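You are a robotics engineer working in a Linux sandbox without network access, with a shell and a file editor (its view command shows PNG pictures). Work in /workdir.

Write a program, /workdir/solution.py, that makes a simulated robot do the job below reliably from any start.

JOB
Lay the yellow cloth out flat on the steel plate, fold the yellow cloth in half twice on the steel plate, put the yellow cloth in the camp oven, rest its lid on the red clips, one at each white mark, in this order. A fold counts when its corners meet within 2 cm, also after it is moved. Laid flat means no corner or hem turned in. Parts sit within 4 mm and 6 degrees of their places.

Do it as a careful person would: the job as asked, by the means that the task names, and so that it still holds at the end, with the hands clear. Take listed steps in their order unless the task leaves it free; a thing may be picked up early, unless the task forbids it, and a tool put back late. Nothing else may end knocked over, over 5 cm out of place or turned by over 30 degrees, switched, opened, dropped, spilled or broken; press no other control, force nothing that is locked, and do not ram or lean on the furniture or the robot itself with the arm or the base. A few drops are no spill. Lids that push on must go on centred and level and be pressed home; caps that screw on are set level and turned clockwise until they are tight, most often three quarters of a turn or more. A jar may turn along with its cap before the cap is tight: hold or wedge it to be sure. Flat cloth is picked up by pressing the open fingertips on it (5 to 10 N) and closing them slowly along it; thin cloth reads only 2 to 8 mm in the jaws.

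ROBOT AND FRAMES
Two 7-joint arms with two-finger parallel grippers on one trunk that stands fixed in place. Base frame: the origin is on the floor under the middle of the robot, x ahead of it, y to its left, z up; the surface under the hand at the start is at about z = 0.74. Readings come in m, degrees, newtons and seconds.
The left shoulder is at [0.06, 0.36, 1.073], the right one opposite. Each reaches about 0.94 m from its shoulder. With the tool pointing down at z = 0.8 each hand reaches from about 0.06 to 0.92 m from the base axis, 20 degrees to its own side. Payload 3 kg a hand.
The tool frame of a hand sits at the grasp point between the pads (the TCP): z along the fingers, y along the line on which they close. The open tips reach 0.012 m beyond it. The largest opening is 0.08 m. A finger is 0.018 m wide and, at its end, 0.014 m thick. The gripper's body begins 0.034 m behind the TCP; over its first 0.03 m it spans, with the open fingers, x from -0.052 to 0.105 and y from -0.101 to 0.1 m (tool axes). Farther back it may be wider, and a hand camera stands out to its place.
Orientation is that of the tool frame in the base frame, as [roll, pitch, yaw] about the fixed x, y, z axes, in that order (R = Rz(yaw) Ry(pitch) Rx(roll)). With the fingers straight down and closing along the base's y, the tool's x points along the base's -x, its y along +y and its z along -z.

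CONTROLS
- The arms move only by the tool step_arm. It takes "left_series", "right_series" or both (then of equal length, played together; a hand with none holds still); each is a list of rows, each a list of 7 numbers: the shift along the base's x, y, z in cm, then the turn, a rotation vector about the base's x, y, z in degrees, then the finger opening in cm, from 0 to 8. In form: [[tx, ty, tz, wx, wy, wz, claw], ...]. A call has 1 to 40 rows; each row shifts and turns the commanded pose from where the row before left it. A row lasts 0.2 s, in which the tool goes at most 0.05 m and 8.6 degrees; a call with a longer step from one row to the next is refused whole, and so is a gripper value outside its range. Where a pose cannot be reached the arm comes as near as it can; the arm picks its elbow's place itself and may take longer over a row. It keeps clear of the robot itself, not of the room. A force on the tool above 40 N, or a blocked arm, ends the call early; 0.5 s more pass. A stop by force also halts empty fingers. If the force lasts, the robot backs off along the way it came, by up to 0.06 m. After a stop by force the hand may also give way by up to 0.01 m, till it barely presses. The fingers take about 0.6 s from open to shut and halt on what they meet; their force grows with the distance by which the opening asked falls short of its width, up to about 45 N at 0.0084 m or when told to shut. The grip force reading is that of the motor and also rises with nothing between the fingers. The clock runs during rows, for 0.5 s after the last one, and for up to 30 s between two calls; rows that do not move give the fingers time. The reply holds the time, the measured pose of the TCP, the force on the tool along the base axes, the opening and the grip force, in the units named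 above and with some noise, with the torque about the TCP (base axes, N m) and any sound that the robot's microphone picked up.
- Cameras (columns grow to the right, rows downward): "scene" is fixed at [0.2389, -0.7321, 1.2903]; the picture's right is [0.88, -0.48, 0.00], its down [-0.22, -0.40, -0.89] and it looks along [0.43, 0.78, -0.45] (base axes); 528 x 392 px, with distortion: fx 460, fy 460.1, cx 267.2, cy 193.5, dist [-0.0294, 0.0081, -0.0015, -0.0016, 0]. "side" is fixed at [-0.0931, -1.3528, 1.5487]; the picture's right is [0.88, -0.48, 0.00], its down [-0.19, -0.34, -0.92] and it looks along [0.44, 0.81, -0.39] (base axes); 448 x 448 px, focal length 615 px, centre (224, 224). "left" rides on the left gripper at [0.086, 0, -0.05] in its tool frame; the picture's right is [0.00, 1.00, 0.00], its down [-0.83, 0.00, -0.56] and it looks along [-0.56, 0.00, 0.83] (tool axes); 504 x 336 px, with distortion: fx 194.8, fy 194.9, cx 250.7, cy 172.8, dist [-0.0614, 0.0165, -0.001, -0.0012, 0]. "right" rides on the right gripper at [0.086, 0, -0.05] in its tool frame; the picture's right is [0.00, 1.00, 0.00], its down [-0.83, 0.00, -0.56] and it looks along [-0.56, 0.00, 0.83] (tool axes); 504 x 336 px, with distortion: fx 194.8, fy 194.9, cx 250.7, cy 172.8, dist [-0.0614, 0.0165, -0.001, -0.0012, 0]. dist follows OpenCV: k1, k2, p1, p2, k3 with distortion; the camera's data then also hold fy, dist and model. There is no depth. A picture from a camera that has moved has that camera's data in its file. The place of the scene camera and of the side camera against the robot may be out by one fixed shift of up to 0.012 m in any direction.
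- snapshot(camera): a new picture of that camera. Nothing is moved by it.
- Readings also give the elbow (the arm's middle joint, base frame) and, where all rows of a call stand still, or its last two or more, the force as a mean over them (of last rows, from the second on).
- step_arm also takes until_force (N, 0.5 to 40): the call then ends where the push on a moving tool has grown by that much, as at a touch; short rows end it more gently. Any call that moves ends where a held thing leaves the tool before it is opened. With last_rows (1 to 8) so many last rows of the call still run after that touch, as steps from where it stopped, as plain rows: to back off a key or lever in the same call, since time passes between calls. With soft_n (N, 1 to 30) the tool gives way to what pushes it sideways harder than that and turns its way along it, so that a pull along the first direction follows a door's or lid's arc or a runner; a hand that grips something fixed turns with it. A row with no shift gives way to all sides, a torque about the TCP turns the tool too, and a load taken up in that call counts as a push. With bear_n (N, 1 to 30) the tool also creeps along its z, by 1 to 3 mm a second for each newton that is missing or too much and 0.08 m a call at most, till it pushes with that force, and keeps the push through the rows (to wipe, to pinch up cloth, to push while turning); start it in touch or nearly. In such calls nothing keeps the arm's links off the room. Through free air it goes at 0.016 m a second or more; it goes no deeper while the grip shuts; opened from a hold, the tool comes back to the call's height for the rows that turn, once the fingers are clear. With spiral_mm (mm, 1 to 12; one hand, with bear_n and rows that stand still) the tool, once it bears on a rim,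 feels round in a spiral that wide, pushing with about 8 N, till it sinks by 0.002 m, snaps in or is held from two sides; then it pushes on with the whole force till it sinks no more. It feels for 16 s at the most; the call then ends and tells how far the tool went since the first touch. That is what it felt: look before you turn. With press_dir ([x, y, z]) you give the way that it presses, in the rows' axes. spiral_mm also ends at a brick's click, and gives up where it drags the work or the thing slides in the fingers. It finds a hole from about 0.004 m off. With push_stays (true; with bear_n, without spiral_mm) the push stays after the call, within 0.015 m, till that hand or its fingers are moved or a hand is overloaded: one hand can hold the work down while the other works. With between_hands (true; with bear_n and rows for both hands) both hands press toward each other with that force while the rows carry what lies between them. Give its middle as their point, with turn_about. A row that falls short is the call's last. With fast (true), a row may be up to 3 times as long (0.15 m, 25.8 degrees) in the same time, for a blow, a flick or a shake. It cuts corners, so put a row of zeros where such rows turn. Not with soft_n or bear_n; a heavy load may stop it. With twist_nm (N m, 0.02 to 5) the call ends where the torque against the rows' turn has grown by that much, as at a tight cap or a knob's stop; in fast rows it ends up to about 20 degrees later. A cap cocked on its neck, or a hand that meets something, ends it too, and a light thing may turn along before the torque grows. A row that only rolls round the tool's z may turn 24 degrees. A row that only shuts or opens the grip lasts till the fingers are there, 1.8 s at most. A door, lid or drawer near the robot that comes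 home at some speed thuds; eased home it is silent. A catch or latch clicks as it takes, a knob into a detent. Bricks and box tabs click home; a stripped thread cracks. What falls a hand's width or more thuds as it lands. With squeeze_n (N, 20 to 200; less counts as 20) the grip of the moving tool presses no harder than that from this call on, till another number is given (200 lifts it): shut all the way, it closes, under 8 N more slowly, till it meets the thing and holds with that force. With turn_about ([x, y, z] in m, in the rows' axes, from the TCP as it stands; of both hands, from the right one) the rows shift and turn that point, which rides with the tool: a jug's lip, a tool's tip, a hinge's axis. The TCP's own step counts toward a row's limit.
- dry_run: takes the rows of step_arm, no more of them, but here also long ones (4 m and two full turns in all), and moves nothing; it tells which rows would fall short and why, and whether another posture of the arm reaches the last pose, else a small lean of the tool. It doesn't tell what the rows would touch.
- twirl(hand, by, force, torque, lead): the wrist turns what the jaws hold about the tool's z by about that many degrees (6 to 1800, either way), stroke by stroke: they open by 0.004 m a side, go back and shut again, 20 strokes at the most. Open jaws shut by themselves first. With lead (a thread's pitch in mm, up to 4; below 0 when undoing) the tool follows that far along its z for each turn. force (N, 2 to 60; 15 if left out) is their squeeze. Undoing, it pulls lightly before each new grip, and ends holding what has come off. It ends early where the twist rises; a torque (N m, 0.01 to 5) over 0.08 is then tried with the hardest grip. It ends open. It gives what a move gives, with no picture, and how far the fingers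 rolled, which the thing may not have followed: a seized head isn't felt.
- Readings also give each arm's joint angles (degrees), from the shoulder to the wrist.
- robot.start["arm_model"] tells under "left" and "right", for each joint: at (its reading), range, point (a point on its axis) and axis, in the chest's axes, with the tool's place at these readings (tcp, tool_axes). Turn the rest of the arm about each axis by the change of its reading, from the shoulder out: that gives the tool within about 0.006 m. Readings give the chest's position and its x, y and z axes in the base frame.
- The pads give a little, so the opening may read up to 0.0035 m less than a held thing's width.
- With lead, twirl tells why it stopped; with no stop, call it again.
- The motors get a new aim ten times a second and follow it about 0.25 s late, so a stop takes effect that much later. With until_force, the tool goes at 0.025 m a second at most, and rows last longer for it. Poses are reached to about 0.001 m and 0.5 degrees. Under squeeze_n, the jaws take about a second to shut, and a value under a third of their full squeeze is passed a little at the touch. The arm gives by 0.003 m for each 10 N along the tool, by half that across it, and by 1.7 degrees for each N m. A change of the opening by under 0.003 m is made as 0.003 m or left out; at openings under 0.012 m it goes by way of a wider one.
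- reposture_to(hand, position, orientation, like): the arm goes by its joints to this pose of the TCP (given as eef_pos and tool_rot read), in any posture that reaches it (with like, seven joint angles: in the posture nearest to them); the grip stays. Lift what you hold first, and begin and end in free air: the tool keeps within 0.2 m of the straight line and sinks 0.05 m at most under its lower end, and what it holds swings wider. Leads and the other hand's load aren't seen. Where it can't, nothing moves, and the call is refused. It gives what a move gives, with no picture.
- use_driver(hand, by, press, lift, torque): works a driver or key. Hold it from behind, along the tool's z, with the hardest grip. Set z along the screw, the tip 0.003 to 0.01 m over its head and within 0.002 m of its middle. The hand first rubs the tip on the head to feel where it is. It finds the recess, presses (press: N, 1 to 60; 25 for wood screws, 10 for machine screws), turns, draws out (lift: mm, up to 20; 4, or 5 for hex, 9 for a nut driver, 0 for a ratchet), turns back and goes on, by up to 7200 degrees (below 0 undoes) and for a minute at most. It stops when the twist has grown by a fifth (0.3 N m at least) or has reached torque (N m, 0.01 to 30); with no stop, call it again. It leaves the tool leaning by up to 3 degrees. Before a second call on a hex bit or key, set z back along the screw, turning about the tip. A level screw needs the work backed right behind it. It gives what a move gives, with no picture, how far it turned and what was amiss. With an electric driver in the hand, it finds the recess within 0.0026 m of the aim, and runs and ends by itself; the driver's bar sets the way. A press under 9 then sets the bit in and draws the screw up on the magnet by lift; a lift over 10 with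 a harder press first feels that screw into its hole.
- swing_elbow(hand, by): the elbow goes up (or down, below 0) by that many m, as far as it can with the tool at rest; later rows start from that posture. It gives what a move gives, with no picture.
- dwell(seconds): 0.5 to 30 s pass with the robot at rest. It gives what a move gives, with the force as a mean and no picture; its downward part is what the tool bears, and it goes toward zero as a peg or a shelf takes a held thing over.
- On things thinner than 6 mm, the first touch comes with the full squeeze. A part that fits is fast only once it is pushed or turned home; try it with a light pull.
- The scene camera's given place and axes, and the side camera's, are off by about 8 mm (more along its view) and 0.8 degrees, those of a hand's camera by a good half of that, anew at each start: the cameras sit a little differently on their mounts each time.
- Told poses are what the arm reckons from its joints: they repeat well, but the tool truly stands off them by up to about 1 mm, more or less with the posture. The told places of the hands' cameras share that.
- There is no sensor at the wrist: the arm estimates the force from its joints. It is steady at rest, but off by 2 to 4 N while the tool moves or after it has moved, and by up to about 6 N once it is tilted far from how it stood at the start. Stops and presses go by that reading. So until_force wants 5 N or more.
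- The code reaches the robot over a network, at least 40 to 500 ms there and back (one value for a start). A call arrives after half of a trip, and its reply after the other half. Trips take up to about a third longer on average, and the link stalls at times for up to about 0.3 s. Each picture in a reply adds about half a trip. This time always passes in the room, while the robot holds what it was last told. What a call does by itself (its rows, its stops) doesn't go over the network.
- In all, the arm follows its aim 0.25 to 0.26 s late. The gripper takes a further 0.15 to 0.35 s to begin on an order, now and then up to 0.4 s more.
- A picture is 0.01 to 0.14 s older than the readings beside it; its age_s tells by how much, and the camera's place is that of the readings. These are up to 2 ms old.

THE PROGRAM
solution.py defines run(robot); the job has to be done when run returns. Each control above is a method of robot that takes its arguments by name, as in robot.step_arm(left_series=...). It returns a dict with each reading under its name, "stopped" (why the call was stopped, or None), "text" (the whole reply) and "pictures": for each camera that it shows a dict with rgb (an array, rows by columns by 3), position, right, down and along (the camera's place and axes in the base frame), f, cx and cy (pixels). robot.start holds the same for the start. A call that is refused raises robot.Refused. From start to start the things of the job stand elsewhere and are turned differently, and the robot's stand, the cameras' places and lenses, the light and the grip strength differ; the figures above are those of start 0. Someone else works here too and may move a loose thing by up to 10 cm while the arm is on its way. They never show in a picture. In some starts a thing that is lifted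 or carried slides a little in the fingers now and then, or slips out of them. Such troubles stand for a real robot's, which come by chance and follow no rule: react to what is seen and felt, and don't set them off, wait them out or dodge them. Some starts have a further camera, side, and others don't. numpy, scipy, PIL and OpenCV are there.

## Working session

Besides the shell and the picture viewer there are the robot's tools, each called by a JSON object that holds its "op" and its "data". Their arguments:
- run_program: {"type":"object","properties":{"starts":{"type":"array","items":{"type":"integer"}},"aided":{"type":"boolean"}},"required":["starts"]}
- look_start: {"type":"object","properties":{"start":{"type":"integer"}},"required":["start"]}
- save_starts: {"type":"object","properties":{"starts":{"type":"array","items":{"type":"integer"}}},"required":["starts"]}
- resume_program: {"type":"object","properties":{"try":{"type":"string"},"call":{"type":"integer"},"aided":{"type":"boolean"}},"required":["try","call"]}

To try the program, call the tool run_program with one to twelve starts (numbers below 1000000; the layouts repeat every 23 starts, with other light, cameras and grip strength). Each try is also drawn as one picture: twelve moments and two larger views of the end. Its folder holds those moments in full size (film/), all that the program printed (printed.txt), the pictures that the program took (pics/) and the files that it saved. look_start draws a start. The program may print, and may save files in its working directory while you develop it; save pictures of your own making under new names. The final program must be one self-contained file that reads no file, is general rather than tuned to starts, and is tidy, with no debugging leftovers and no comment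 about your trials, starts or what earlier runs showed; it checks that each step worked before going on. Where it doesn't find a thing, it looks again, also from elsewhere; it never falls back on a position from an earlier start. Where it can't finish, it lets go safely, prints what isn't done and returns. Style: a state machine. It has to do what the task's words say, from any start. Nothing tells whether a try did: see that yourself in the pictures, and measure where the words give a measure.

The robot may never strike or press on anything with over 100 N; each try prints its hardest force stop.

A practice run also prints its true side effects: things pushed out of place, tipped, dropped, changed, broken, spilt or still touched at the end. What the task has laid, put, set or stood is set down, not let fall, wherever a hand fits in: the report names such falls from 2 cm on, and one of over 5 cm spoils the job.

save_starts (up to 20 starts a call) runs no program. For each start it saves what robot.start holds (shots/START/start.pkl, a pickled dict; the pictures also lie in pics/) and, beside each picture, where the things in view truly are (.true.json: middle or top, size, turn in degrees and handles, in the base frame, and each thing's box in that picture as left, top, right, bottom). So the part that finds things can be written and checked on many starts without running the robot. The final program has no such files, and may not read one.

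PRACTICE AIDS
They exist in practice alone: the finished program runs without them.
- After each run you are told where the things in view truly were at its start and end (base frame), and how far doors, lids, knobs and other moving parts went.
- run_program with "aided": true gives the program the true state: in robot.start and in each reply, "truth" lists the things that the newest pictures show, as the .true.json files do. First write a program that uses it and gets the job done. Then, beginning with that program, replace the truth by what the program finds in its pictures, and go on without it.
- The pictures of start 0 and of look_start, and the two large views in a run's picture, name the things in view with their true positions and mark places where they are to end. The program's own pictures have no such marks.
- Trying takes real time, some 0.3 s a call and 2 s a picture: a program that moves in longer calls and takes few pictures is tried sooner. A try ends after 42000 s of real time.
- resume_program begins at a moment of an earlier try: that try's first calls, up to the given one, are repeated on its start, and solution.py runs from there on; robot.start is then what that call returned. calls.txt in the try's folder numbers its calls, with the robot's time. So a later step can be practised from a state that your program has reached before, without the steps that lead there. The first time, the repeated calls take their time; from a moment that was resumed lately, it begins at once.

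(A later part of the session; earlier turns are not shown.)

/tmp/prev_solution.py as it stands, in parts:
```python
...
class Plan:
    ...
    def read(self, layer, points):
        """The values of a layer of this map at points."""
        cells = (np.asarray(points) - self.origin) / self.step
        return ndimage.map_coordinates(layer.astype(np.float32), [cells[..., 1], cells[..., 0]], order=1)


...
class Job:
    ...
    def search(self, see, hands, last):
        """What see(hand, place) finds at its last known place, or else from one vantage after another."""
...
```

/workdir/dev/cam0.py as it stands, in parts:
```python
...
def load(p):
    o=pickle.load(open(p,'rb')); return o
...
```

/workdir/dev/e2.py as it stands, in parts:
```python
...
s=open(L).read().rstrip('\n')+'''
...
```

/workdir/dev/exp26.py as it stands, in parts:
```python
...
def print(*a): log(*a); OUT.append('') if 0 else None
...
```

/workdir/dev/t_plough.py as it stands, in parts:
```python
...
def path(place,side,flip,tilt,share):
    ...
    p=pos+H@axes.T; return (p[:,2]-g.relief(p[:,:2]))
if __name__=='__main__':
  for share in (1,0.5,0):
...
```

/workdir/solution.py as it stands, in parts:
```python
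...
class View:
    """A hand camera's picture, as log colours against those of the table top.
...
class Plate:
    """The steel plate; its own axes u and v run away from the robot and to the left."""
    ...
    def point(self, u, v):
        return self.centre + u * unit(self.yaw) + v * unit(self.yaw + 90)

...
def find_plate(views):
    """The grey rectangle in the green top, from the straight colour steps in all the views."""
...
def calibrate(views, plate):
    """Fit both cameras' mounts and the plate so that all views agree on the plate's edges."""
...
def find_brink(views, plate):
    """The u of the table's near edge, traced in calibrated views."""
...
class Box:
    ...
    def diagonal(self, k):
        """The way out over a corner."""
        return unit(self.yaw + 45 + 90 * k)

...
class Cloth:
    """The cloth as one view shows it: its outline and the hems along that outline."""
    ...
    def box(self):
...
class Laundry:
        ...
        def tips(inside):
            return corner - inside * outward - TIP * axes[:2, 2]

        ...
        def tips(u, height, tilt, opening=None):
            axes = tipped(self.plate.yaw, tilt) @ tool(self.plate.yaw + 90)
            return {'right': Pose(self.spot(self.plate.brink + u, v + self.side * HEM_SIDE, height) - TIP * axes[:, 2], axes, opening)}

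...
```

View /tmp/m2.png

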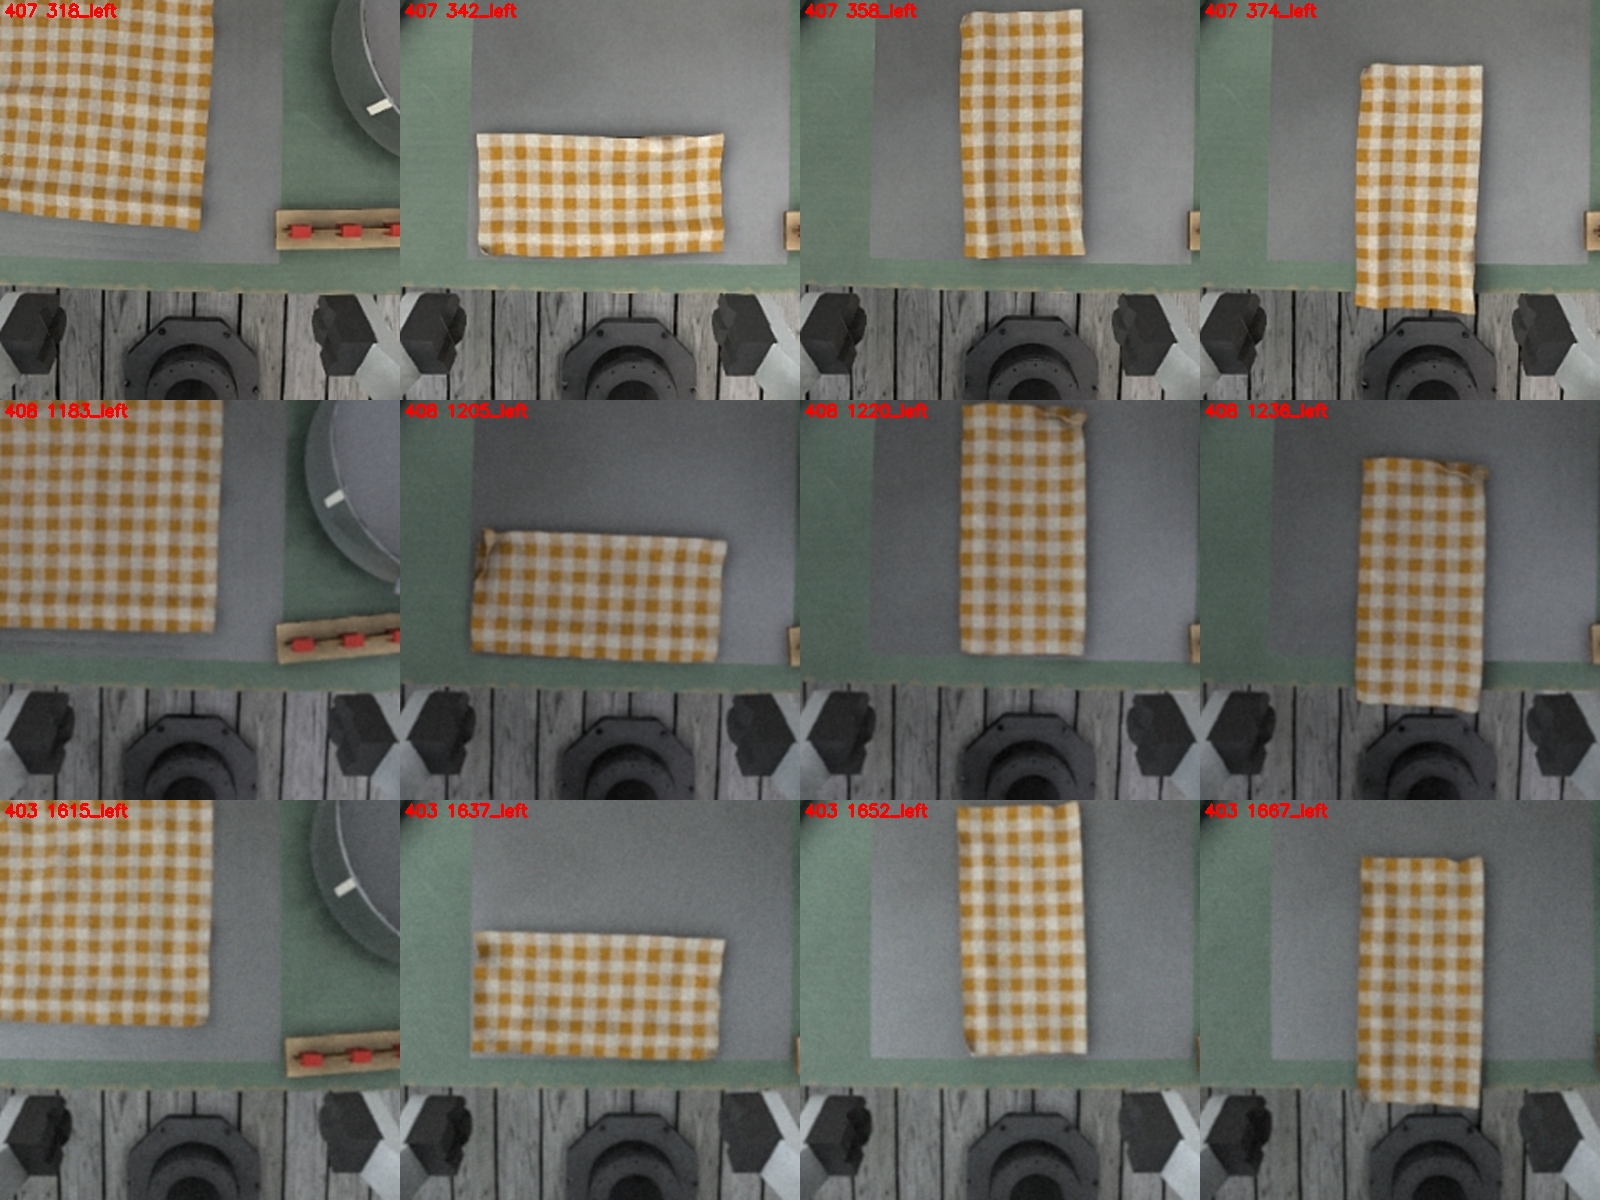

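```bash
cd /workdir/dev; cat ../runs/175_start407/pics/342_left.json; echo; cat > off.py <<'EOF'
"""offline views of clean runs"""
import sys, json, glob, os, pickle, cv2, numpy as np, importlib.util
spec=importlib.util.spec_from_file_location('S',os.environ.get('SOL','/workdir/solution.py')); S=importlib.util.module_from_spec(spec); sys.modules['S']=S; spec.loader.exec_module(S)
CAM=np.array([[0,1,0],[-0.83,0,-0.56],[-0.56,0,0.83]],float); CAM=(CAM/np.linalg.norm(CAM,axis=1)[:,None]).T
def pic(run,name):
    p=json.load(open('/workdir/runs/%s/pics/%s.json'%(run,name))); p['rgb']=cv2.imread('/workdir/runs/%s/pics/%s.png'%(run,name))[:,:,::-1]
    return p
def names(run): return sorted([os.path.basename(f)[:-4] for f in glob.glob('/workdir/runs/%s/pics/*.png'%run) if not os.path.basename(f).startswith('000')],key=lambda n:int(n.split('_')[0]))
def view(run,name,mount=None,table=None,opening=0.08):
    p=pic(run,name); A=np.array([p['right'],p['down'],p['along']]).T@CAM.T; tcp=np.array(p['position'])-A@[0.086,0,-0.05]
    v=S.View(p,tcp,A,opening,np.zeros(6) if mount is None else mount,table); v.tcp=tcp; v.tool=A; return v
def setup(run):
    f='/tmp/cal_%s.pkl'%run
    if not os.path.exists(f):
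        views={'left':[],'right':[]}; tab={'left':None,'right':None}
        for n in names(run)[:8]:
            h=n.split('_')[1]; v=view(run,n,None,tab[h]); tab[h]=v.table; views[h].append(v)
        m,pl=S.calibrate(views,S.find_plate(views['left']+views['right'])); pl.brink=S.find_brink(views['left']+views['right'],pl)
        pickle.dump((m,vars(pl),tab),open(f,'wb'))
    m,pl,tab=pickle.load(open(f,'rb')); return m,S.Plate(**pl),tab
def f(v): return '('+' '.join('%2.0f'%(1000*x) for x in v)+')'
EOF
cat > t_off.py <<'EOF'
from off import *
from multiprocessing import Pool
def one(run):
    m,pl,tab=setup(run); out=[]; N=names(run)[8:]; prev=None; tips=[]
    for n in N:
        h=n.split('_')[1]
        try:
            v=view(run,n,m[h],tab[h])
            if v.place[2]<0.93: continue
            if h=='left':
                if prev and prev[1].size.min()>0.25 and abs(v.place[1]-prev[0].place[1])>0.1 and abs(v.place[2]-prev[0].place[2])<0.01 and abs(v.place[0]-prev[0].place[0])<0.03:
                    b=prev[1]; o=S.Cloth(v,b.centre,0.2,pl).outline; tips.append([((o-b.centre)@b.diagonal(k)).max() for k in range(4)])
                    if len(tips)==2:
                        H=np.subtract(*tips)*(-1,-1,1,1)*(v.place[2]-pl.z)/(np.sqrt(2)*0.13); out.append('%s FLAT h%s g%s'%(n,f(H),f(b.corner_gaps))); tips=[]; prev=None
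                    continue
                c=S.Cloth(v,pl.point(-0.02,0.04),0.28,pl); b=c.box(); prev=(v,b)
                if b.size.min()<0.16 and b.side_gaps.max()<0.02 and b.size.min()>0.12: out.append('%s %s%s%s'%(n,f(b.size),f(b.side_gaps),f(b.corner_gaps)))
            else:
                c=S.Cloth(v,np.array([0.8,-0.24]),0.2,pl,pl.z+S.OVEN_FLOOR+0.003); b=c.box()
                if b.size.max()<0.17 and b.size.min()>0.12 and not any('OV' in o for o in out[-1:]): out.append('%s OV %s%s%s'%(n,f(b.size),f(b.side_gaps),f(b.corner_gaps)))
        except Exception as e: pass
    return run+'\n  '+'\n  '.join(out)
if __name__=='__main__':
    with Pool(4) as p:
        for r in p.map(one,['175_start%d'%k for k in map(int,sys.argv[1:])]): print(r)
EOF
nproc; time python3 t_off.py 400 403 404 406 407 408
```

```text
{"position": [0.6633, 0.1272, 1.1087], "right": [0.0178, -0.9998, 0.0075], "down": [-0.9998, -0.0178, 0.0019], "along": [-0.0018, -0.0076, -1.0], "f": 194.8, "cx": 250.7, "cy": 172.8, "fy": 194.9, "dist": [-0.0614, 0.0165, -0.001, -0.0012, 0], "model": "radial", "age_s": 0.051}
2
175_start400
  301_left FLAT h( 6 11 -0  7) g( 0  2  3  0)
  323_left FLAT h( 4  4 -1  6) g( 0  0  4  0)
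  346_left (137 276)( 6  4  2  1)( 5  0  9  0)
  353_left (141 277)( 4  4  2  2)( 6  0  1  0)
  385_left (124 272)(11  6 10 19)( 7  0  0 21)
  667_left FLAT h(-4 -0 -1  4) g( 0  7  0  3)
  688_left FLAT h(-3  0 -3  6) g( 0  2  1  4)
  710_left (136 278)( 2  1  3  3)( 0  3  2  1)
  716_left (140 278)( 2  2  3  3)( 0  1  2  1)
  732_left (279 138)( 2  4  2  4)( 3  1  3  0)
  747_left (250 138)( 1  2  0  2)( 1  0  0  0)
  773_left (141 140)( 1  1  3  3)( 0  3  2  0)
  804_left (140 140)( 1  2  3  3)( 0  2  1  0)
  843_right OV (140 138)( 2  1  2  3)( 0  2  6  2)
175_start403
  812_left FLAT h( 7  4 -1 10) g( 0 13  3 14)
  852_left FLAT h( 7  7  1 10) g( 0  4  1 15)
  1192_left FLAT h( 1 -0  8 -0) g( 6  0  7  1)
  1212_left FLAT h(-0  0  7 -1) g( 4  0  3  1)
  1234_left (139 276)( 4  3  5  2)( 0  1  4  0)
  1240_left (141 277)( 3  3  4  2)( 0  0  5  0)
  1584_left FLAT h( 0 13  6 -1) g( 5  0 10  0)
  1615_left FLAT h( 1  9 10 -1) g( 5  0  2  0)
  1637_left (138 278)( 3  3  2  2)( 0  0  3  0)
  1652_left (282 139)( 3  2  2  3)( 0  4  0  0)
  1667_left (252 139)( 2  2  1  3)( 0  0  0  0)
  1693_left (138 140)( 3  1  2  2)( 0  0  0  0)
  1713_left (138 140)( 1  2  2  3)( 0  0  0  0)
  1745_left (138 140)( 1  2  2  2)( 0  0  1  0)
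  1789_right OV (140 136)( 2  1  1  2)( 1  0  7  0)
175_start404
  498_left FLAT h( 4  3  1  6) g( 1  3  1  0)
  521_left (136 276)( 2  2  3  3)( 0  1  2  0)
  528_left (139 277)( 2  2  2  2)( 0  1  3  0)
  543_left (279 137)( 3  3  4  3)( 3  1  0  0)
  559_left (250 138)( 2  3  2  2)( 1  0  0  0)
  576_left (239 139)( 2  2  5  3)( 0  0  3  0)
  592_left (278 139)( 2  2  3  3)( 1  2  2  0)
  607_left (250 139)( 2  2  1  2)( 1  0  0  0)
  633_left (140 140)( 1  2  3  2)( 0  2  2  0)
  664_left (140 140)( 1  2  2  2)( 0  2  3  0)
  703_right OV (139 136)( 2  2  2  2)( 0  0  4  1)
175_start406
  175_left FLAT h( 1  2 -1  1) g( 0  3  0  0)
  200_left (138 276)( 3  2  4  2)( 1  1  1  0)
  206_left (141 277)( 3  1  4  1)( 0  2  1  0)
  223_left (279 138)( 2  2  2  3)( 1  0  0  0)
  239_left (251 138)( 1  3  1  4)( 0  0  0  3)
  266_left (140 139)( 2  2  1  2)( 0  0  0  4)
  298_left (140 140)( 2  1  1  2)( 0  0  0  4)
  339_right OV (138 137)( 6  3  3  6)( 2  0  2  7)
175_start407
  179_left FLAT h( 1  6  0  0) g( 1  6  2  1)
  204_left (137 277)( 2  3  3  2)( 0  6  1  0)
  318_left FLAT h( 1  6 -0  3) g( 3  6  0  2)
  342_left (136 276)( 4  3  5  3)( 0  5  2  0)
  358_left (277 136)( 2  5  2  4)( 4  1  0  0)
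  374_left (248 137)( 2  4  1  3)( 5  1  0  0)
  400_left (141 140)( 3  2  4  5)( 0  1  4  2)
  431_left (141 140)( 3  1  4  5)( 0  1  3  4)
  471_right OV (137 135)( 2  3  2  2)( 2  0  1  1)
175_start408
  216_left FLAT h( 6  1  1  3) g( 0  1  2  0)
  240_left (138 278)( 2  1  2  3)( 0  0  1  0)
  256_left (279 139)( 1  3  2  2)( 1  0  0  0)
  273_left (250 139)( 1  3  1  2)( 0  0  0  0)
  300_left (143 142)( 2  2  2  2)( 0  1  0  0)
  331_left (143 142)( 1  3  1  2)( 0  1  0  0)
  558_left FLAT h( 3  0  3  2) g( 0  4  1  2)
  581_left (146 276)( 7  6  5  5)( 6  0  5  7)
  587_left (148 277)( 6  5  6  5)( 5  2  6  7)
  708_left FLAT h( 8 -0 -7 -11) g( 0  1  2  6)
  731_left (136 279)( 5  2  4  4)( 0  0  5 10)
  747_left (134 278)( 3  3  2  2)( 3  9  0  0)
  773_left (132 278)( 5  6  4  2)( 6  7  0  2)
  779_left (132 278)( 5  6  4  3)( 4  7  1  2)
  1015_left FLAT h( 1  7 -1 19) g( 0  0  1  0)
  1066_left FLAT h( 1  7 -3 19) g( 1  1  1  0)
  1111_left FLAT h( 2  7 -1 19) g( 0  1  1  0)
  1183_left FLAT h( 7  6  3 -1) g( 3  0  2  1)
  1205_left (138 277)( 3  2  2  2)( 4  0  1  0)
  1220_left (280 139)( 3  3  2  3)( 0  2  0  3)
  1236_left (248 139)( 3  2  1  3)( 0  0  0  3)
  1261_left (141 142)( 3  2  2  3)( 0  1  1  5)
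  1305_right OV (141 138)( 2  1  2  2)( 1  0  4  2)
real	0m23.299s
user	0m35.513s
sys	0m3.639s
```

```bash
cd /workdir/dev; for r in 144 146 167; do for d in ../runs/${r}_start*; do echo -n "${d:8:3} ${d:17:3} "; grep '^OUT' $d/log.txt | grep -o 'E([^)]*)\|F1\[[^]]*\]\|F2\[[^]]*\]\|OV\[[^]]*\]' | uniq | tail -7 | tr '\n' ' '; grep '^ears' $d/log.txt | tail -1 | cut -c1-60; done; done
```

```text
144 304 E(2 6 0 2) F1[7 9] F1[6 9] F2[12] OV[5] ears (-0 6 -1 6) gaps (0 0 0 0) true z (0 4 0 1) d (2 6 0 2)
144 305 E(4 36 7 10) E(7 37 6 6) E(6 18 3 7) F1[10 21] F1[11 21] F2[14] OV[11] ears (-1 11 8 4) gaps (1 4 0 2) true z (3 15 2 3) d (6 18 3 
144 306 F1[5 14] F1[6 15] F1[5 13] F1[4 11] F1[5 12] F2[17] OV[18] ears (-1 -1 10 -1) gaps (0 2 0 0) true z (0 0 12 0) d (2 1 1
144 307 E(5 5 1 2) F1[6 18] F1[6 17] F2[23] OV[19] ears (-3 1 -0 0) gaps (0 2 0 0) true z (0 3 0 1) d (5 5 1 2)
144 308 E(5 14 8 2) E(5 8 8 2) F1[8 10] F1[9 11] F1[9 9] F2[10] OV[17] ears (4 7 -1 -0) gaps (0 0 4 0) true z (4 8 1 0) d (5 8 8 2)
144 309 E(2 24 7 1) E(2 9 7 1) F1[6 8] F1[7 8] F2[13] OV[14] ears (-4 9 0 3) gaps (0 0 5 0) true z (0 9 0 1) d (2 9 7 1)
144 310 E(2 2 1 5) F1[4 6] F1[4 5] F1[5 5] F1[4 4] F2[7] OV[10] ears (-3 -1 -1 4) gaps (0 1 0 0) true z (0 0 0 5) d (2 2 1 5
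144 311 E(1 3 2 4) F1[5 8] F1[4 7] F1[3 8] F1[4 5] F2[12] OV[6] ears (3 -0 -1 1) gaps (0 1 1 1) true z (0 0 0 0) d (1 3 2 4)
144 312 F1[19 41] F1[20 42] F1[19 41] F1[21 43] F1[20 43] F1[20 42] F1[21 42] ears (1 4 11 8) gaps (0 4 0 0) true z (2 5 12 8) d (4 6 12 8
144 313 E(3 6 1 3) F1[6 9] F1[6 10] F2[12] OV[11] ears (3 3 -0 3) gaps (1 1 0 0) true z (0 2 0 1) d (3 6 1 3)
144 314 E(3 3 3 4) F1[3 6] F1[4 5] F2[6] OV[10] ears (-1 1 0 1) gaps (0 0 0 0) true z (0 1 0 1) d (3 3 3 4)
144 315 E(3 4 21 4) E(3 4 7 4) F1[8 9] F1[8 8] F2[18] OV[18] ears (-0 -0 7 4) gaps (0 3 0 0) true z (0 2 7 1) d (3 4 7 4)
146 316 E(9 11 1 1) F1[4 5] F1[4 6] F2[10] OV[14] ears (-0 7 1 1) gaps (5 0 0 0) true z (0 10 1 1) d (9 11 1 1
146 317 E(8 3 7 12) E(6 7 19 5) E(6 7 13 6) F1[8 21] F1[8 19] F2[29] OV[26] ears (8 7 3 -33) gaps (1 0 6 3) true z (0 4 9 2) d (6 7 13 6
146 318 E(1 8 1 2) F1[5 6] F2[8] OV[11] ears (-4 4 -0 3) gaps (0 2 0 0) true z (0 4 0 0) d (1 8 1 2)
146 319 E(5 3 2 8) F1[4 7] F1[5 7] F2[8] OV[10] ears (3 -0 4 -15) gaps (0 0 2 1) true z (1 0 0 0) d (5 3 2 8
146 320 E(4 21 7 9) F1[25 31] E(3 3 3 14) F1[3 6] F1[3 5] F2[10] OV[12] ears (0 -0 1 -15) gaps (0 0 5 0) true z (2 0 3 11) d (3 3 3 
146 321 E(2 1 4 2) F1[13 13] F2[23] OV[25] ears (0 3 -1 0) gaps (0 0 1 0) true z (0 0 0 1) d (2 1 4 2)
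146 322 E(8 2 5 6) E(6 2 3 6) E(5 12 6 7) E(5 9 6 7) F1[7 15] F2[17] OV[16] ears (2 8 8 7) gaps (0 2 0 0) true z (1 7 5 4) d (5 9 6 7)
146 323 E(1 6 1 4) F1[4 9] F1[4 8] F2[9] OV[12] ears (-0 -0 -3 0) gaps (0 5 2 1) true z (0 0 0 0) d (1 6 1 4
146 324 E(2 2 1 4) F1[4 7] F1[4 6] F2[9] OV[9] ears (3 3 0 3) gaps (0 0 1 1) true z (0 0 0 0) d (2 2 1 4)
146 325 E(1 4 1 3) F1[7 7] F1[5 7] F2[10] OV[15] ears (6 4 -4 1) gaps (0 1 3 0) true z (1 3 0 0) d (1 4 1 3)
146 326 E(20 2 2 1) E(15 1 2 2) E(5 13 3 4) F1[6 11] F2[6] OV[16] ears (1 10 -0 4) gaps (1 1 1 0) true z (0 12 0 2) d (5 13 3 
146 327 E(2 28 2 6) E(2 16 2 6) E(2 15 3 6) F1[7 19] F1[6 18] F2[13] OV[11] ears (1 14 7 6) gaps (0 1 0 0) true z (1 14 0 1) d (2 15 3 6
167 328 E(2 2 14 4) F1[4 10] F1[3 10] F1[4 10] F1[2 10] F2[9] OV[11] ears (-3 -0 13 1) gaps (0 0 0 2) true z (0 0 13 0) d (2 2 14
167 329 E(3 6 3 2) F1[4 5] F2[9] OV[12] ears (-4 0 -3 -0) gaps (0 5 0 0) true z (0 1 0 1) d (3 6 3 2
167 330 E(2 6 2 2) F1[3 4] F1[3 5] F2[9] OV[11] ears (0 1 -1 -1) gaps (0 2 0 0) true z (1 0 0 1) d (2 6 2 2)
167 331 E(4 15 4 2) E(4 13 4 2) F1[5 13] F1[7 12] F2[9] OV[14] ears (-3 3 0 0) gaps (0 7 0 0) true z (0 7 0 0) d (4 13 4 2)
167 332 E(10 4 4 4) F1[3 8] F1[3 7] F2[12] OV[16] ears (6 2 -1 0) gaps (0 2 1 0) true z (8 2 1 1) d (10 4 4 4)
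167 333 E(2 14 4 1) F1[6 11] F1[6 10] F2[8] OV[10] ears (-3 4 1 0) gaps (0 4 0 0) true z (0 8 0 1) d (2 14 4 1)
167 334 E(2 5 5 4) F1[4 5] F2[7] OV[14] ears (-0 1 -1 3) gaps (0 0 3 0) true z (0 1 0 1) d (2 5 5 4)
167 335 E(4 16 11 3) E(3 8 12 4) E(3 8 7 5) F1[9 12] F1[9 11] F2[15] OV[19] ears (4 3 7 -15) gaps (0 5 0 1) true z (3 0 7 0) d (3 8 7 5)
167 336 E(3 1 14 16) E(3 2 9 7) F1[2 4] F2[10] OV[14] ears (-3 -0 7 4) gaps (0 0 1 4) true z (0 0 6 0) d (3 2 9 7)
167 337 E(4 2 3 4) F1[5 7] E(1 7 9 1) F1[5 7] F1[6 7] F2[5] OV[11] ears (-3 -4 6 0) gaps (0 6 2 0) true z (0 0 7 0) d (1 7 9 1)
167 338 E(2 3 1 2) F1[2 5] F1[4 5] F2[6] OV[7] ears (1 1 1 1) gaps (0 0 0 1) true z (0 0 0 1) d (2 3 1 2)
167 339 E(3 6 9 8) F1[7 7] F2[12] OV[20] ears (3 5 -5 -4) gaps (1 0 6 0) true z (2 6 0 7) d (3 6 9 8)
```

```bash
cd /workdir/dev; cat > t_bias.py <<'EOF'
import re,glob,sys,numpy as np
def pts(s): return np.array([[float(x) for x in p.split()] for p in re.findall(r'\(([^)]*)\)',s)])
def unit(a): return np.array([np.cos(np.radians(a)),np.sin(np.radians(a))])
R={}
for fn in sorted(sum([glob.glob('/workdir/runs/%s_start*/log.txt'%r) for r in sys.argv[1:]],[])):
    txt=open(fn).read().replace(',\n ',', '); last=None; st={}; seq=[]
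    for l in txt.split('\n'):
        if l.startswith('look'): last=l
        elif l.startswith('Box') and '(' in last:
            B=[np.array(eval(x),float)*1000 for x in re.findall(r'array\((\[[^\]]*\])',l)]
            yaw=float(re.search(r'yaw=(?:np.float\d+\()?([-\d.e]+)',l).group(1)); seq.append((last.split()[2],B[0],yaw,B[1],pts(last)))
    ov=[i for i,s in enumerate(seq) if s[0]=='check_stowed']
    if not ov: continue
    seq=seq[:ov[-1]+1]; fl=max([i for i,s in enumerate(seq) if s[3].min()>255 and s[3].max()<290] or [-1])
    if fl<0: continue
    _,c,yaw,size,T=seq[fl]; K=[int(np.argmax((T[:,:2]-c)@unit(yaw+45+90*k))) for k in range(4)]
    strips=[s for s in seq[fl+1:] if s[3].max()>255]; stacks=[s for s in seq[fl+1:-1] if s[3].max()<170]
    if not strips or not stacks: continue
    side=1 if stacks[0][4][:,1].mean()>stacks[0][1][1] else -1
    L=[K[k] for k in ((0,1,2,3) if side>0 else (3,2,1,0))]
    def rel(s,ahead):
        _,c,yaw,size,T=s; d=T[:,:2].mean(0)-c; ax=[a*np.sign(a@d) for a in (unit(yaw),unit(yaw+90))]; ax.sort(key=lambda a:-abs(a@unit(ahead)))
        Q=T[L]; return np.c_[Q[:,:2]@np.array(ax).T,Q[:,2]]-np.r_[Q[0,:2]@np.array(ax).T,Q[0,2]]
    def srel(s):
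        _,c,yaw,size,T=s; Q=T[L]; out=unit(yaw+(0 if size[0]<size[1] else 90)); out*=np.sign(out@(Q[:,:2].mean(0)-c)); al=Q[0,:2]-Q[3,:2]; al/=np.linalg.norm(al)
        return np.array([(Q[1]-Q[0])[:2]@out,(Q[2]-Q[3])[:2]@out,(Q[1]-Q[0])[:2]@al,(Q[2]-Q[3])[:2]@-al])
    a,b,p,o=srel(strips[0]),srel(strips[-1]),rel(stacks[0],180),rel(seq[-1],-68)
    g=lambda Q:''.join('(%3.0f%4.0f)'%tuple(q[:2]) for q in Q[1:])
    print(fn[14:17],fn[23:26],'%+d'%side,'F1 out%4.0f%4.0f end%4.0f%4.0f'%tuple(a),'| turned%4.0f%4.0f%4.0f%4.0f'%tuple(b),'| PL',g(p),'| OV',g(o),'%.0f'%np.linalg.norm(o[:,None]-o[None],axis=2).max())
    R.setdefault(fn[14:17],[]).append((a,b,p,o))
np.set_printoptions(precision=1,suppress=True,linewidth=200)
for k,v in R.items():
    print(k,'median F1',np.median([x[0] for x in v],0),np.median([x[1] for x in v],0),'PL',np.median([x[2] for x in v],0)[1:].ravel(),'OV',np.median([x[3] for x in v],0)[1:].ravel())
import pickle; pickle.dump(R,open('/tmp/bias.pkl','wb'))
EOF
python3 t_bias.py 144 146 167
```

```text
144 304 +1 F1 out   7   6 end  -2   3 | turned   7   6  -2   2 | PL ( -4   5)(  4   1)(  3  -4) | OV ( -1   3)( -2   3)(  0  -1) 5
144 305 +1 F1 out  -4  10 end  -7   1 | turned  -5  11  -7   1 | PL ( -4   4)( -1   3)( -2  -5) | OV ( -1   4)( -7   6)( -4  -1) 11
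144 306 +1 F1 out   4   1 end   3  -5 | turned   4  -2  -1  -3 | PL ( -2   5)( -3  -1)( -0   1) | OV ( -0   1)( -8   0)( -2   1) 18
144 307 +1 F1 out   1  18 end  -3   0 | turned   1  17  -3   1 | PL ( -6   4)( -5   1)( -4 -19) | OV ( -4   2)(-15   1)(-10 -15) 19
144 308 +1 F1 out   1   7 end   4  -7 | turned  -1   5   6  -8 | PL (  4   2)(  1   2)(  7  -3) | OV (  3   1)(-10   7)(  2  -2) 17
144 309 +1 F1 out   2   4 end   0  -5 | turned   1   5   0  -6 | PL ( -0  -2)( -9   3)( -0  -3) | OV ( -1  -1)(-11   7)( -1   0) 14
144 310 +1 F1 out   2   5 end  -3   2 | turned   3   4  -3  -0 | PL ( -6   3)( -4   3)( -3  -0) | OV ( -5   2)( -7   7)( -2   2) 10
144 311 +1 F1 out   4   7 end  -1   2 | turned   4   5  -0  -1 | PL ( -4   3)(  1  -1)(  2  -6) | OV ( -2   2)( -4   2)( -0  -2) 6
144 313 +1 F1 out   7   5 end  -1   4 | turned   8   5  -2   4 | PL ( -6   8)(  3   6)(  3   1) | OV ( -5   8)( -1  10)(  0   4) 11
144 314 +1 F1 out   2   5 end  -1   3 | turned   3   5   0   2 | PL ( -4   4)( -3   3)( -5  -1) | OV ( -3   3)( -8   6)( -7   0) 10
144 315 +1 F1 out   8   4 end  -1  -2 | turned   7   4  -1  -2 | PL ( -4   7)(  2  -0)(  2   1) | OV ( -2   7)( -3   3)(  0   4) 18
146 316 +1 F1 out   4  -1 end   2   3 | turned   4  -1   1   3 | PL ( -4   9)( -3   8)( -3   8) | OV ( -2   4)(-10   9)( -6   7) 14
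146 317 +1 F1 out  -0  12 end   7 -15 | turned  -1  12   7 -14 | PL (  3  -0)(-12  -3)( -5 -14) | OV (  3   0)(-15   0)(  1 -12) 26
146 318 +1 F1 out   3   6 end  -1   2 | turned   3   6   0   1 | PL ( -4   4)( -3   3)( -3  -3) | OV ( -1   3)( -9   4)( -4  -2) 11
146 319 +1 F1 out   3   6 end   2   4 | turned   4   6   2   4 | PL ( -4   4)(  2   4)(  1  -1) | OV ( -1   4)( -3   8)( -1   4) 10
146 320 +1 F1 out   0   2 end  -2   2 | turned   0   2  -2   1 | PL ( -7   4)( -4   4)( -4   1) | OV ( -5   2)( -8   5)( -5   4) 12
146 321 +1 F1 out  11  12 end  -6   6 | turned  10  11  -8   6 | PL (-12  19)( -4  17)( -7   7) | OV (-14  21)(-14  18)(-12   7) 25
146 322 +1 F1 out   7   2 end -11   5 | turned   6   2 -11   4 | PL ( -9   7)( -1   6)( -2   3) | OV ( -8   6)( -8  12)( -5   8) 16
146 323 +1 F1 out   2   8 end  -4   3 | turned   2   8  -4   2 | PL ( -7   5)( -0   6)( -1  -1) | OV ( -4   5)( -6  10)( -3   2) 12
146 324 +1 F1 out   4   7 end   0  -0 | turned   4   6   0  -0 | PL ( -3   3)(  1   2)(  0  -4) | OV ( -2   2)( -5   5)( -2  -2) 9
146 325 +1 F1 out   2   6 end  -5   2 | turned   2   4  -5   2 | PL ( -7   6)( -5   7)( -6   2) | OV ( -3   4)(-11  10)( -8   5) 15
146 326 +1 F1 out  -1   6 end  -1  -0 | turned  -1   6  -1  -0 | PL ( -1   1)( -5   3)( -4  -3) | OV (  0   0)(-14   5)( -7  -4) 16
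146 327 +1 F1 out   3   2 end  -7   6 | turned   2   3  -7   5 | PL ( -7   7)(  3   4)(  1   2) | OV ( -5   7)( -2   8)( -0   4) 11
167 328 -1 F1 out   5   0 end  -2  -3 | turned   2  -1  -4  -1 | PL ( -6   6)( -3   6)( -2   8) | OV ( -8   6)( -8   5)( -6   6) 11
167 329 +1 F1 out   2   4 end  -4  -0 | turned   2   4  -4   1 | PL ( -6   5)( -1   1)( -2  -1) | OV ( -4   5)(-10   7)( -6   2) 12
167 330 +1 F1 out   1   2 end  -3   3 | turned   1   2  -4   2 | PL ( -7   5)( -2   2)( -3  -2) | OV ( -4   5)( -9   6)( -6   2) 11
167 331 +1 F1 out   0   0 end -11   5 | turned  -1  -2 -10   6 | PL ( -8   4)( -3   3)( -6   3) | OV ( -7   4)(-11   9)(-11   6) 14
167 332 +1 F1 out   3   5 end   1  -5 | turned   3   5   0  -4 | PL ( -0   6)( -3   9)(  3   4) | OV (  1   3)(-11   9)( -1   3) 16
167 333 +1 F1 out   5   6 end  -5   1 | turned   4   6  -5  -0 | PL ( -4   5)( -1   3)( -1  -2) | OV ( -2   2)( -7   6)( -3  -1) 10
167 334 +1 F1 out   3   5 end  -2  -1 | turned   4   4  -2  -2 | PL ( -3   4)( -4   5)( -3   1) | OV ( -4   5)(-11   8)( -7   2) 14
167 335 -1 F1 out   3   0 end   1 -11 | turned   3   1   0 -10 | PL ( -2   4)(-11   7)( -8   7) | OV ( -2   4)(-18   4)(-10   5) 19
167 336 -1 F1 out   4  -1 end  -2  -1 | turned   3   0  -2   0 | PL ( -5   7)( -1   8)( -2   9) | OV ( -6   8)(-10   7)( -6   8) 14
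167 337 -1 F1 out  -1   0 end   0  -5 | turned  -2  -1  -0  -6 | PL ( -1   1)( -2   2)(  3   2) | OV (  0   4)( -6   4)(  1   2) 11
167 338 +1 F1 out   2   4 end   1   3 | turned   3   4   2   3 | PL ( -3   3)(  0   2)( -2  -1) | OV ( -2   2)( -4   4)( -3   1) 7
167 339 +1 F1 out   2   4 end   1  -6 | turned   2   4   1  -6 | PL ( -0   6)( -9   7)( -4   3) | OV (  1   4)(-17   9)( -9   5) 20
144 median F1 [ 2.   5.  -1.   0.6] [ 3.1  5.1 -1.1 -0.1] PL [-4.   4.1 -2.  -0.9  2.   3.  -0.  -2.7  2. ] OV [-1.6  2.5 -2.  -7.3  6.   3.  -1.4  0.2  2. ]
146 median F1 [ 3.   6.  -1.5  2.4] [ 2.6  6.  -1.5  1.8] PL [-5.7  4.5 -1.  -3.1  4.   4.  -3.1 -0.   2. ] OV [-2.4  3.8 -1.  -8.5  8.2  4.5 -4.9  4.   2. ]
167 median F1 [ 2.6  3.  -2.  -1. ] [ 2.5  3.  -1.9 -0.6] PL [-3.5  4.7 -2.  -2.6  4.1  4.  -2.1  2.4  2. ] OV [-3.2  4.2 -2.  -9.7  6.3  4.5 -6.2  2.5  2. ]
```

```bash
cd /workdir/dev; cat > t_opt.py <<'EOF'
import pickle,numpy as np,itertools
R=pickle.load(open('/tmp/bias.pkl','rb')); O=[x[3] for k in R for x in R[k]]; P=[x[2] for k in R for x in R[k]]
E=[[[766,-316,773],[755,-308,776],[751,-309,778],[761,-312,772]],[[746,-301,771],[751,-300,770],[752,-302,768],[749,-301,767]],[[784,-404,767],[775,-388,786],[782,-402,774],[785,-404,769]],
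[[761,-360,769],[762,-360,767],[751,-352,772],[764,-360,770]],[[757,-327,771],[762,-326,770],[765,-328,769],[760,-327,767]],[[755,-360,771.5],[775,-364,771],[761,-364,771.2],[759,-367,767]],
[[764,-337,767],[780,-334,770],[770,-337,774],[756,-333,775]],[[789,-267,768],[783,-266,770],[778,-267,774],[782,-267,767]],[[770,-303,772],[781,-307,770],[780,-310,768],[779,-309,767]],[[757,-298,770],[749,-297,772],[743,-297,773],[751,-298,767]]]
N=[]
for e in E:
    e=np.array(e,float); e=e[np.argsort(e[:,2])][[1,0,3,2]]; N.append(np.c_[e[:,:2]@[0.37,-0.93],-e[:,:2]@[0.93,0.37],e[:,2]])
def gaps(S,a,l,f):
    S=np.array(S).copy(); S[:,2:,0]+=a; S[:,2:,1]+=l; S[:,1:3,1]+=f
    return np.linalg.norm(S[:,:,None]-S[:,None],axis=3).max((1,2))
res=sorted((np.mean(gaps(O+N,a,l,f)**3)**(1/3),a,l,f) for a,l,f in itertools.product(range(0,9),range(-7,3),range(-7,2)))
print(res[:5]); np.set_printoptions(precision=0,suppress=True,linewidth=200)
for p in ((0,0,0),res[0][1:],(4,-2,-4)):
    print(p); print(' OV',np.sort(gaps(O,*p))); print(' 175',gaps(N,*p)); print(' PL',np.sort(gaps(P,*p)))
EOF
python3 t_opt.py; diff <(sed -n '/def fold_strip/,/def take_overhang/p' src_old8/70_laundry.py) <(sed -n '/def fold_strip/,/def take_overhang/p' src/70_laundry.py); sed -n '/def fold_strip/,/def take_overhang/p' ../runs/167_start339/solution.py; cat exp42.py; cat callat.py; cat mk.sh out.sh; sed -n '/def see_oven/,/def draw_oven/p' src/75_fitter.py
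```

```text
[(np.float64(12.531476321033471), 6, -2, -6), (np.float64(12.540851218088589), 6, -3, -6), (np.float64(12.550725753345736), 6, -3, -7), (np.float64(12.557771960899212), 6, -2, -7), (np.float64(12.562258036529657), 5, -2, -6)]
(0, 0, 0)
 OV [ 5.  6.  7.  9. 10. 10. 10. 10. 11. 11. 11. 11. 11. 11. 11. 12. 12. 12. 14. 14. 14. 14. 14. 15. 16. 16. 16. 17. 18. 18. 19. 19. 20. 25. 26.]
 175 [17.  7. 26. 15.  8. 20. 25. 13. 13. 14.]
 PL [ 5.  6.  6.  6.  7.  7.  8.  8.  8.  9.  9.  9.  9.  9.  9. 10. 10. 10. 10. 10. 12. 12. 12. 12. 12. 13. 13. 14. 15. 17. 17. 18. 23. 23. 29.]
(6, -2, -6)
 OV [ 5.  5.  5.  6.  6.  6.  6.  8.  8.  8.  8.  8.  8.  9.  9.  9. 10. 10. 10. 10. 10. 10. 10. 11. 11. 11. 14. 14. 14. 15. 16. 18. 20. 21. 23.]
 175 [ 9.  7. 23. 13.  7. 11. 15.  9.  8.  9.]
 PL [ 6.  6.  7.  9.  9. 10. 10. 10. 11. 11. 11. 11. 11. 12. 12. 12. 12. 13. 13. 13. 14. 14. 14. 14. 14. 14. 16. 16. 18. 18. 19. 21. 21. 21. 28.]
(4, -2, -4)
 OV [ 4.  5.  5.  6.  6.  6.  6.  7.  7.  7.  8.  8.  8.  8.  8.  9.  9.  9. 10. 10. 10. 10. 10. 11. 12. 12. 13. 14. 15. 16. 17. 18. 19. 22. 24.]
 175 [11.  5. 24. 13.  5. 13. 18.  8.  9.  8.]
 PL [ 5.  6.  7.  8.  8.  8.  8.  9.  9.  9.  9.  9. 10. 10. 10. 10. 10. 11. 11. 12. 12. 12. 12. 12. 13. 13. 14. 14. 16. 18. 19. 20. 20. 22. 28.]
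4c4
<             return self.end_pair(u, v - 0.002, height, pitch, opening)
---
>             return self.end_pair(u, v, height, pitch, opening)
13,14c13,15
<         arms.move(way(end + 0.06, 0.06, 24), step=0.012)
<         arms.arrive(way(end + 0.017, 0.016, 26), step=0.008)
---
>         arms.move(way(end + 0.053, 0.064, 24), step=0.012)
>         arms.move(way(end + 0.019, 0.034, 26), way(end + 0.019, 0.034, 26), step=0.008)     # from lower, it would drag the free end
>         arms.arrive(way(end + 0.015, 0.016, 26), step=0.008)
16,17c17,18
<         arms.move(*[way(end + u, 0.016, 26, opening) for u, opening in ((0.014, 1), (0.008, 2), (-0.002, 3))], step=0.002)
<         arms.move(way(end - 0.01, 0.06, 15, 3), step=0.012)
---
>         arms.move(*[way(end + u, 0.016, 26, opening) for u, opening in ((0.012, 1), (0.006, 2), (-0.004, 3))], step=0.002)
>         arms.move(way(end - 0.012, 0.06, 15, 3), step=0.012)
    def fold_strip(self, v):
        """Hang the strip from its held end, draw its free end onto the plate, and lay the held end back on that."""
        def way(u, height, pitch=0, opening=0):
            return self.end_pair(u, v, height, pitch, opening)

        arms = self.arms
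        arms.move(way(0.01, 0.07, 20), way(0.03, 0.16, 10), way(0.02, 0.27, 5), step=0.02, turn=5)
        self.check_hold(HANDS)
        arms.move(way(-0.055, 0.28), way(-0.055, 0.2), way(0.02, 0.15), way(0.1, 0.135), way(0.207, 0.135),
                  way(0.175, 0.128, 8), way(0.14, 0.105, 16), way(0.14, 0.105, 16), step=0.02, turn=5)
        self.check_hold(HANDS)
        end, v = self.free_end(v)
        arms.move(way(end + 0.06, 0.06, 24), step=0.012)
        arms.arrive(way(end + 0.015, 0.016, 26), step=0.008)
        PIC(self, 'placed')
        arms.move(*[way(end + u, 0.016, 26, opening) for u, opening in ((0.012, 1), (0.006, 2), (-0.004, 3))], step=0.002)
        arms.move(way(end - 0.012, 0.06, 15, 3), step=0.012)

    def take_overhang(self, v):
def run(robot):
    V=pop(); job=restore(robot,V['run']); job.fitter=Fitter(job.arms,job.plate); job.done=V.get('done',1); VAR.update(V)
    job.oven_drawn=V.get('drawn',False); job.visits['fold_once']=V.get('folds',1); job.laundry.side=V.get('side',1)
    if V.get('force_side'): fo=job.laundry.fold_square; job.laundry.fold_square=lambda b:(setattr(job.laundry,'side',V['force_side']),fo(b))
    state=getattr(job,V.get('state','inspect'))
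    if V.get('oven'): job.see_oven()
    try:
        for _ in range(V.get('n',20)):
            job.visits[state.__name__]+=1; TAG[0]=state.__name__
            try: state=state()
            except Trouble as t: LOGFAIL(state); print(t); state=job.recovery(state)
            if not state or state.__name__ in V.get('stop',('reopen','draw_oven')): break
    except Exception: log(traceback.format_exc()); OUT.append('CRASH')
    print(*OUT)
# callat.py run 'pattern' nth starts... : the number of the snapshot call of that look
import sys,re
run,pat,nth=sys.argv[1:4]; out={}
for s in sys.argv[4:]:
    d='/workdir/runs/%s_start%s/'%(run,s); looks=[l.split() for l in open(d+'log.txt') if l.startswith('look')]
    L=[l for l in looks if re.search(pat,' '.join(l[:4]))]
    if not L: continue
    t=float(L[int(nth)][4]); C=[l.split() for l in open(d+'calls.txt') if l[0].isdigit()]
    out[int(s)]=[int(c[0]) for c in C if float(c[1])>=t-0.05 and c[3]=='snapshot'][0]
print(out)
#!/bin/bash
cd /workdir/dev; cat src/*.py "$@" > ../solution.py; python3 -m py_compile ../solution.py && rm -rf ../__pycache__
#!/bin/bash
grep -H '^OUT' /workdir/runs/$1_start*/log.txt | sed 's/.*_start//; s/\/log.txt:OUT//; s/E([^)]*)/E/g' | sort -n | cut -c1-${2:-600}
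    def see_oven(self, around, yaw=None, back=0.055):
        """The oven, and the view in which it was found."""
        view, around = self.see_round('right', around, RIM - WALL / 2, self.z + RIM_TOP, back)
        return find_oven(view, around, self.z, yaw), view

    def see_lid(self, hand, around, z):
        return find_lid(*self.see_round(hand, around, LID - WALL, z + LID_EDGE), z)

    def draw_oven(self, oven, shift, turn):
```

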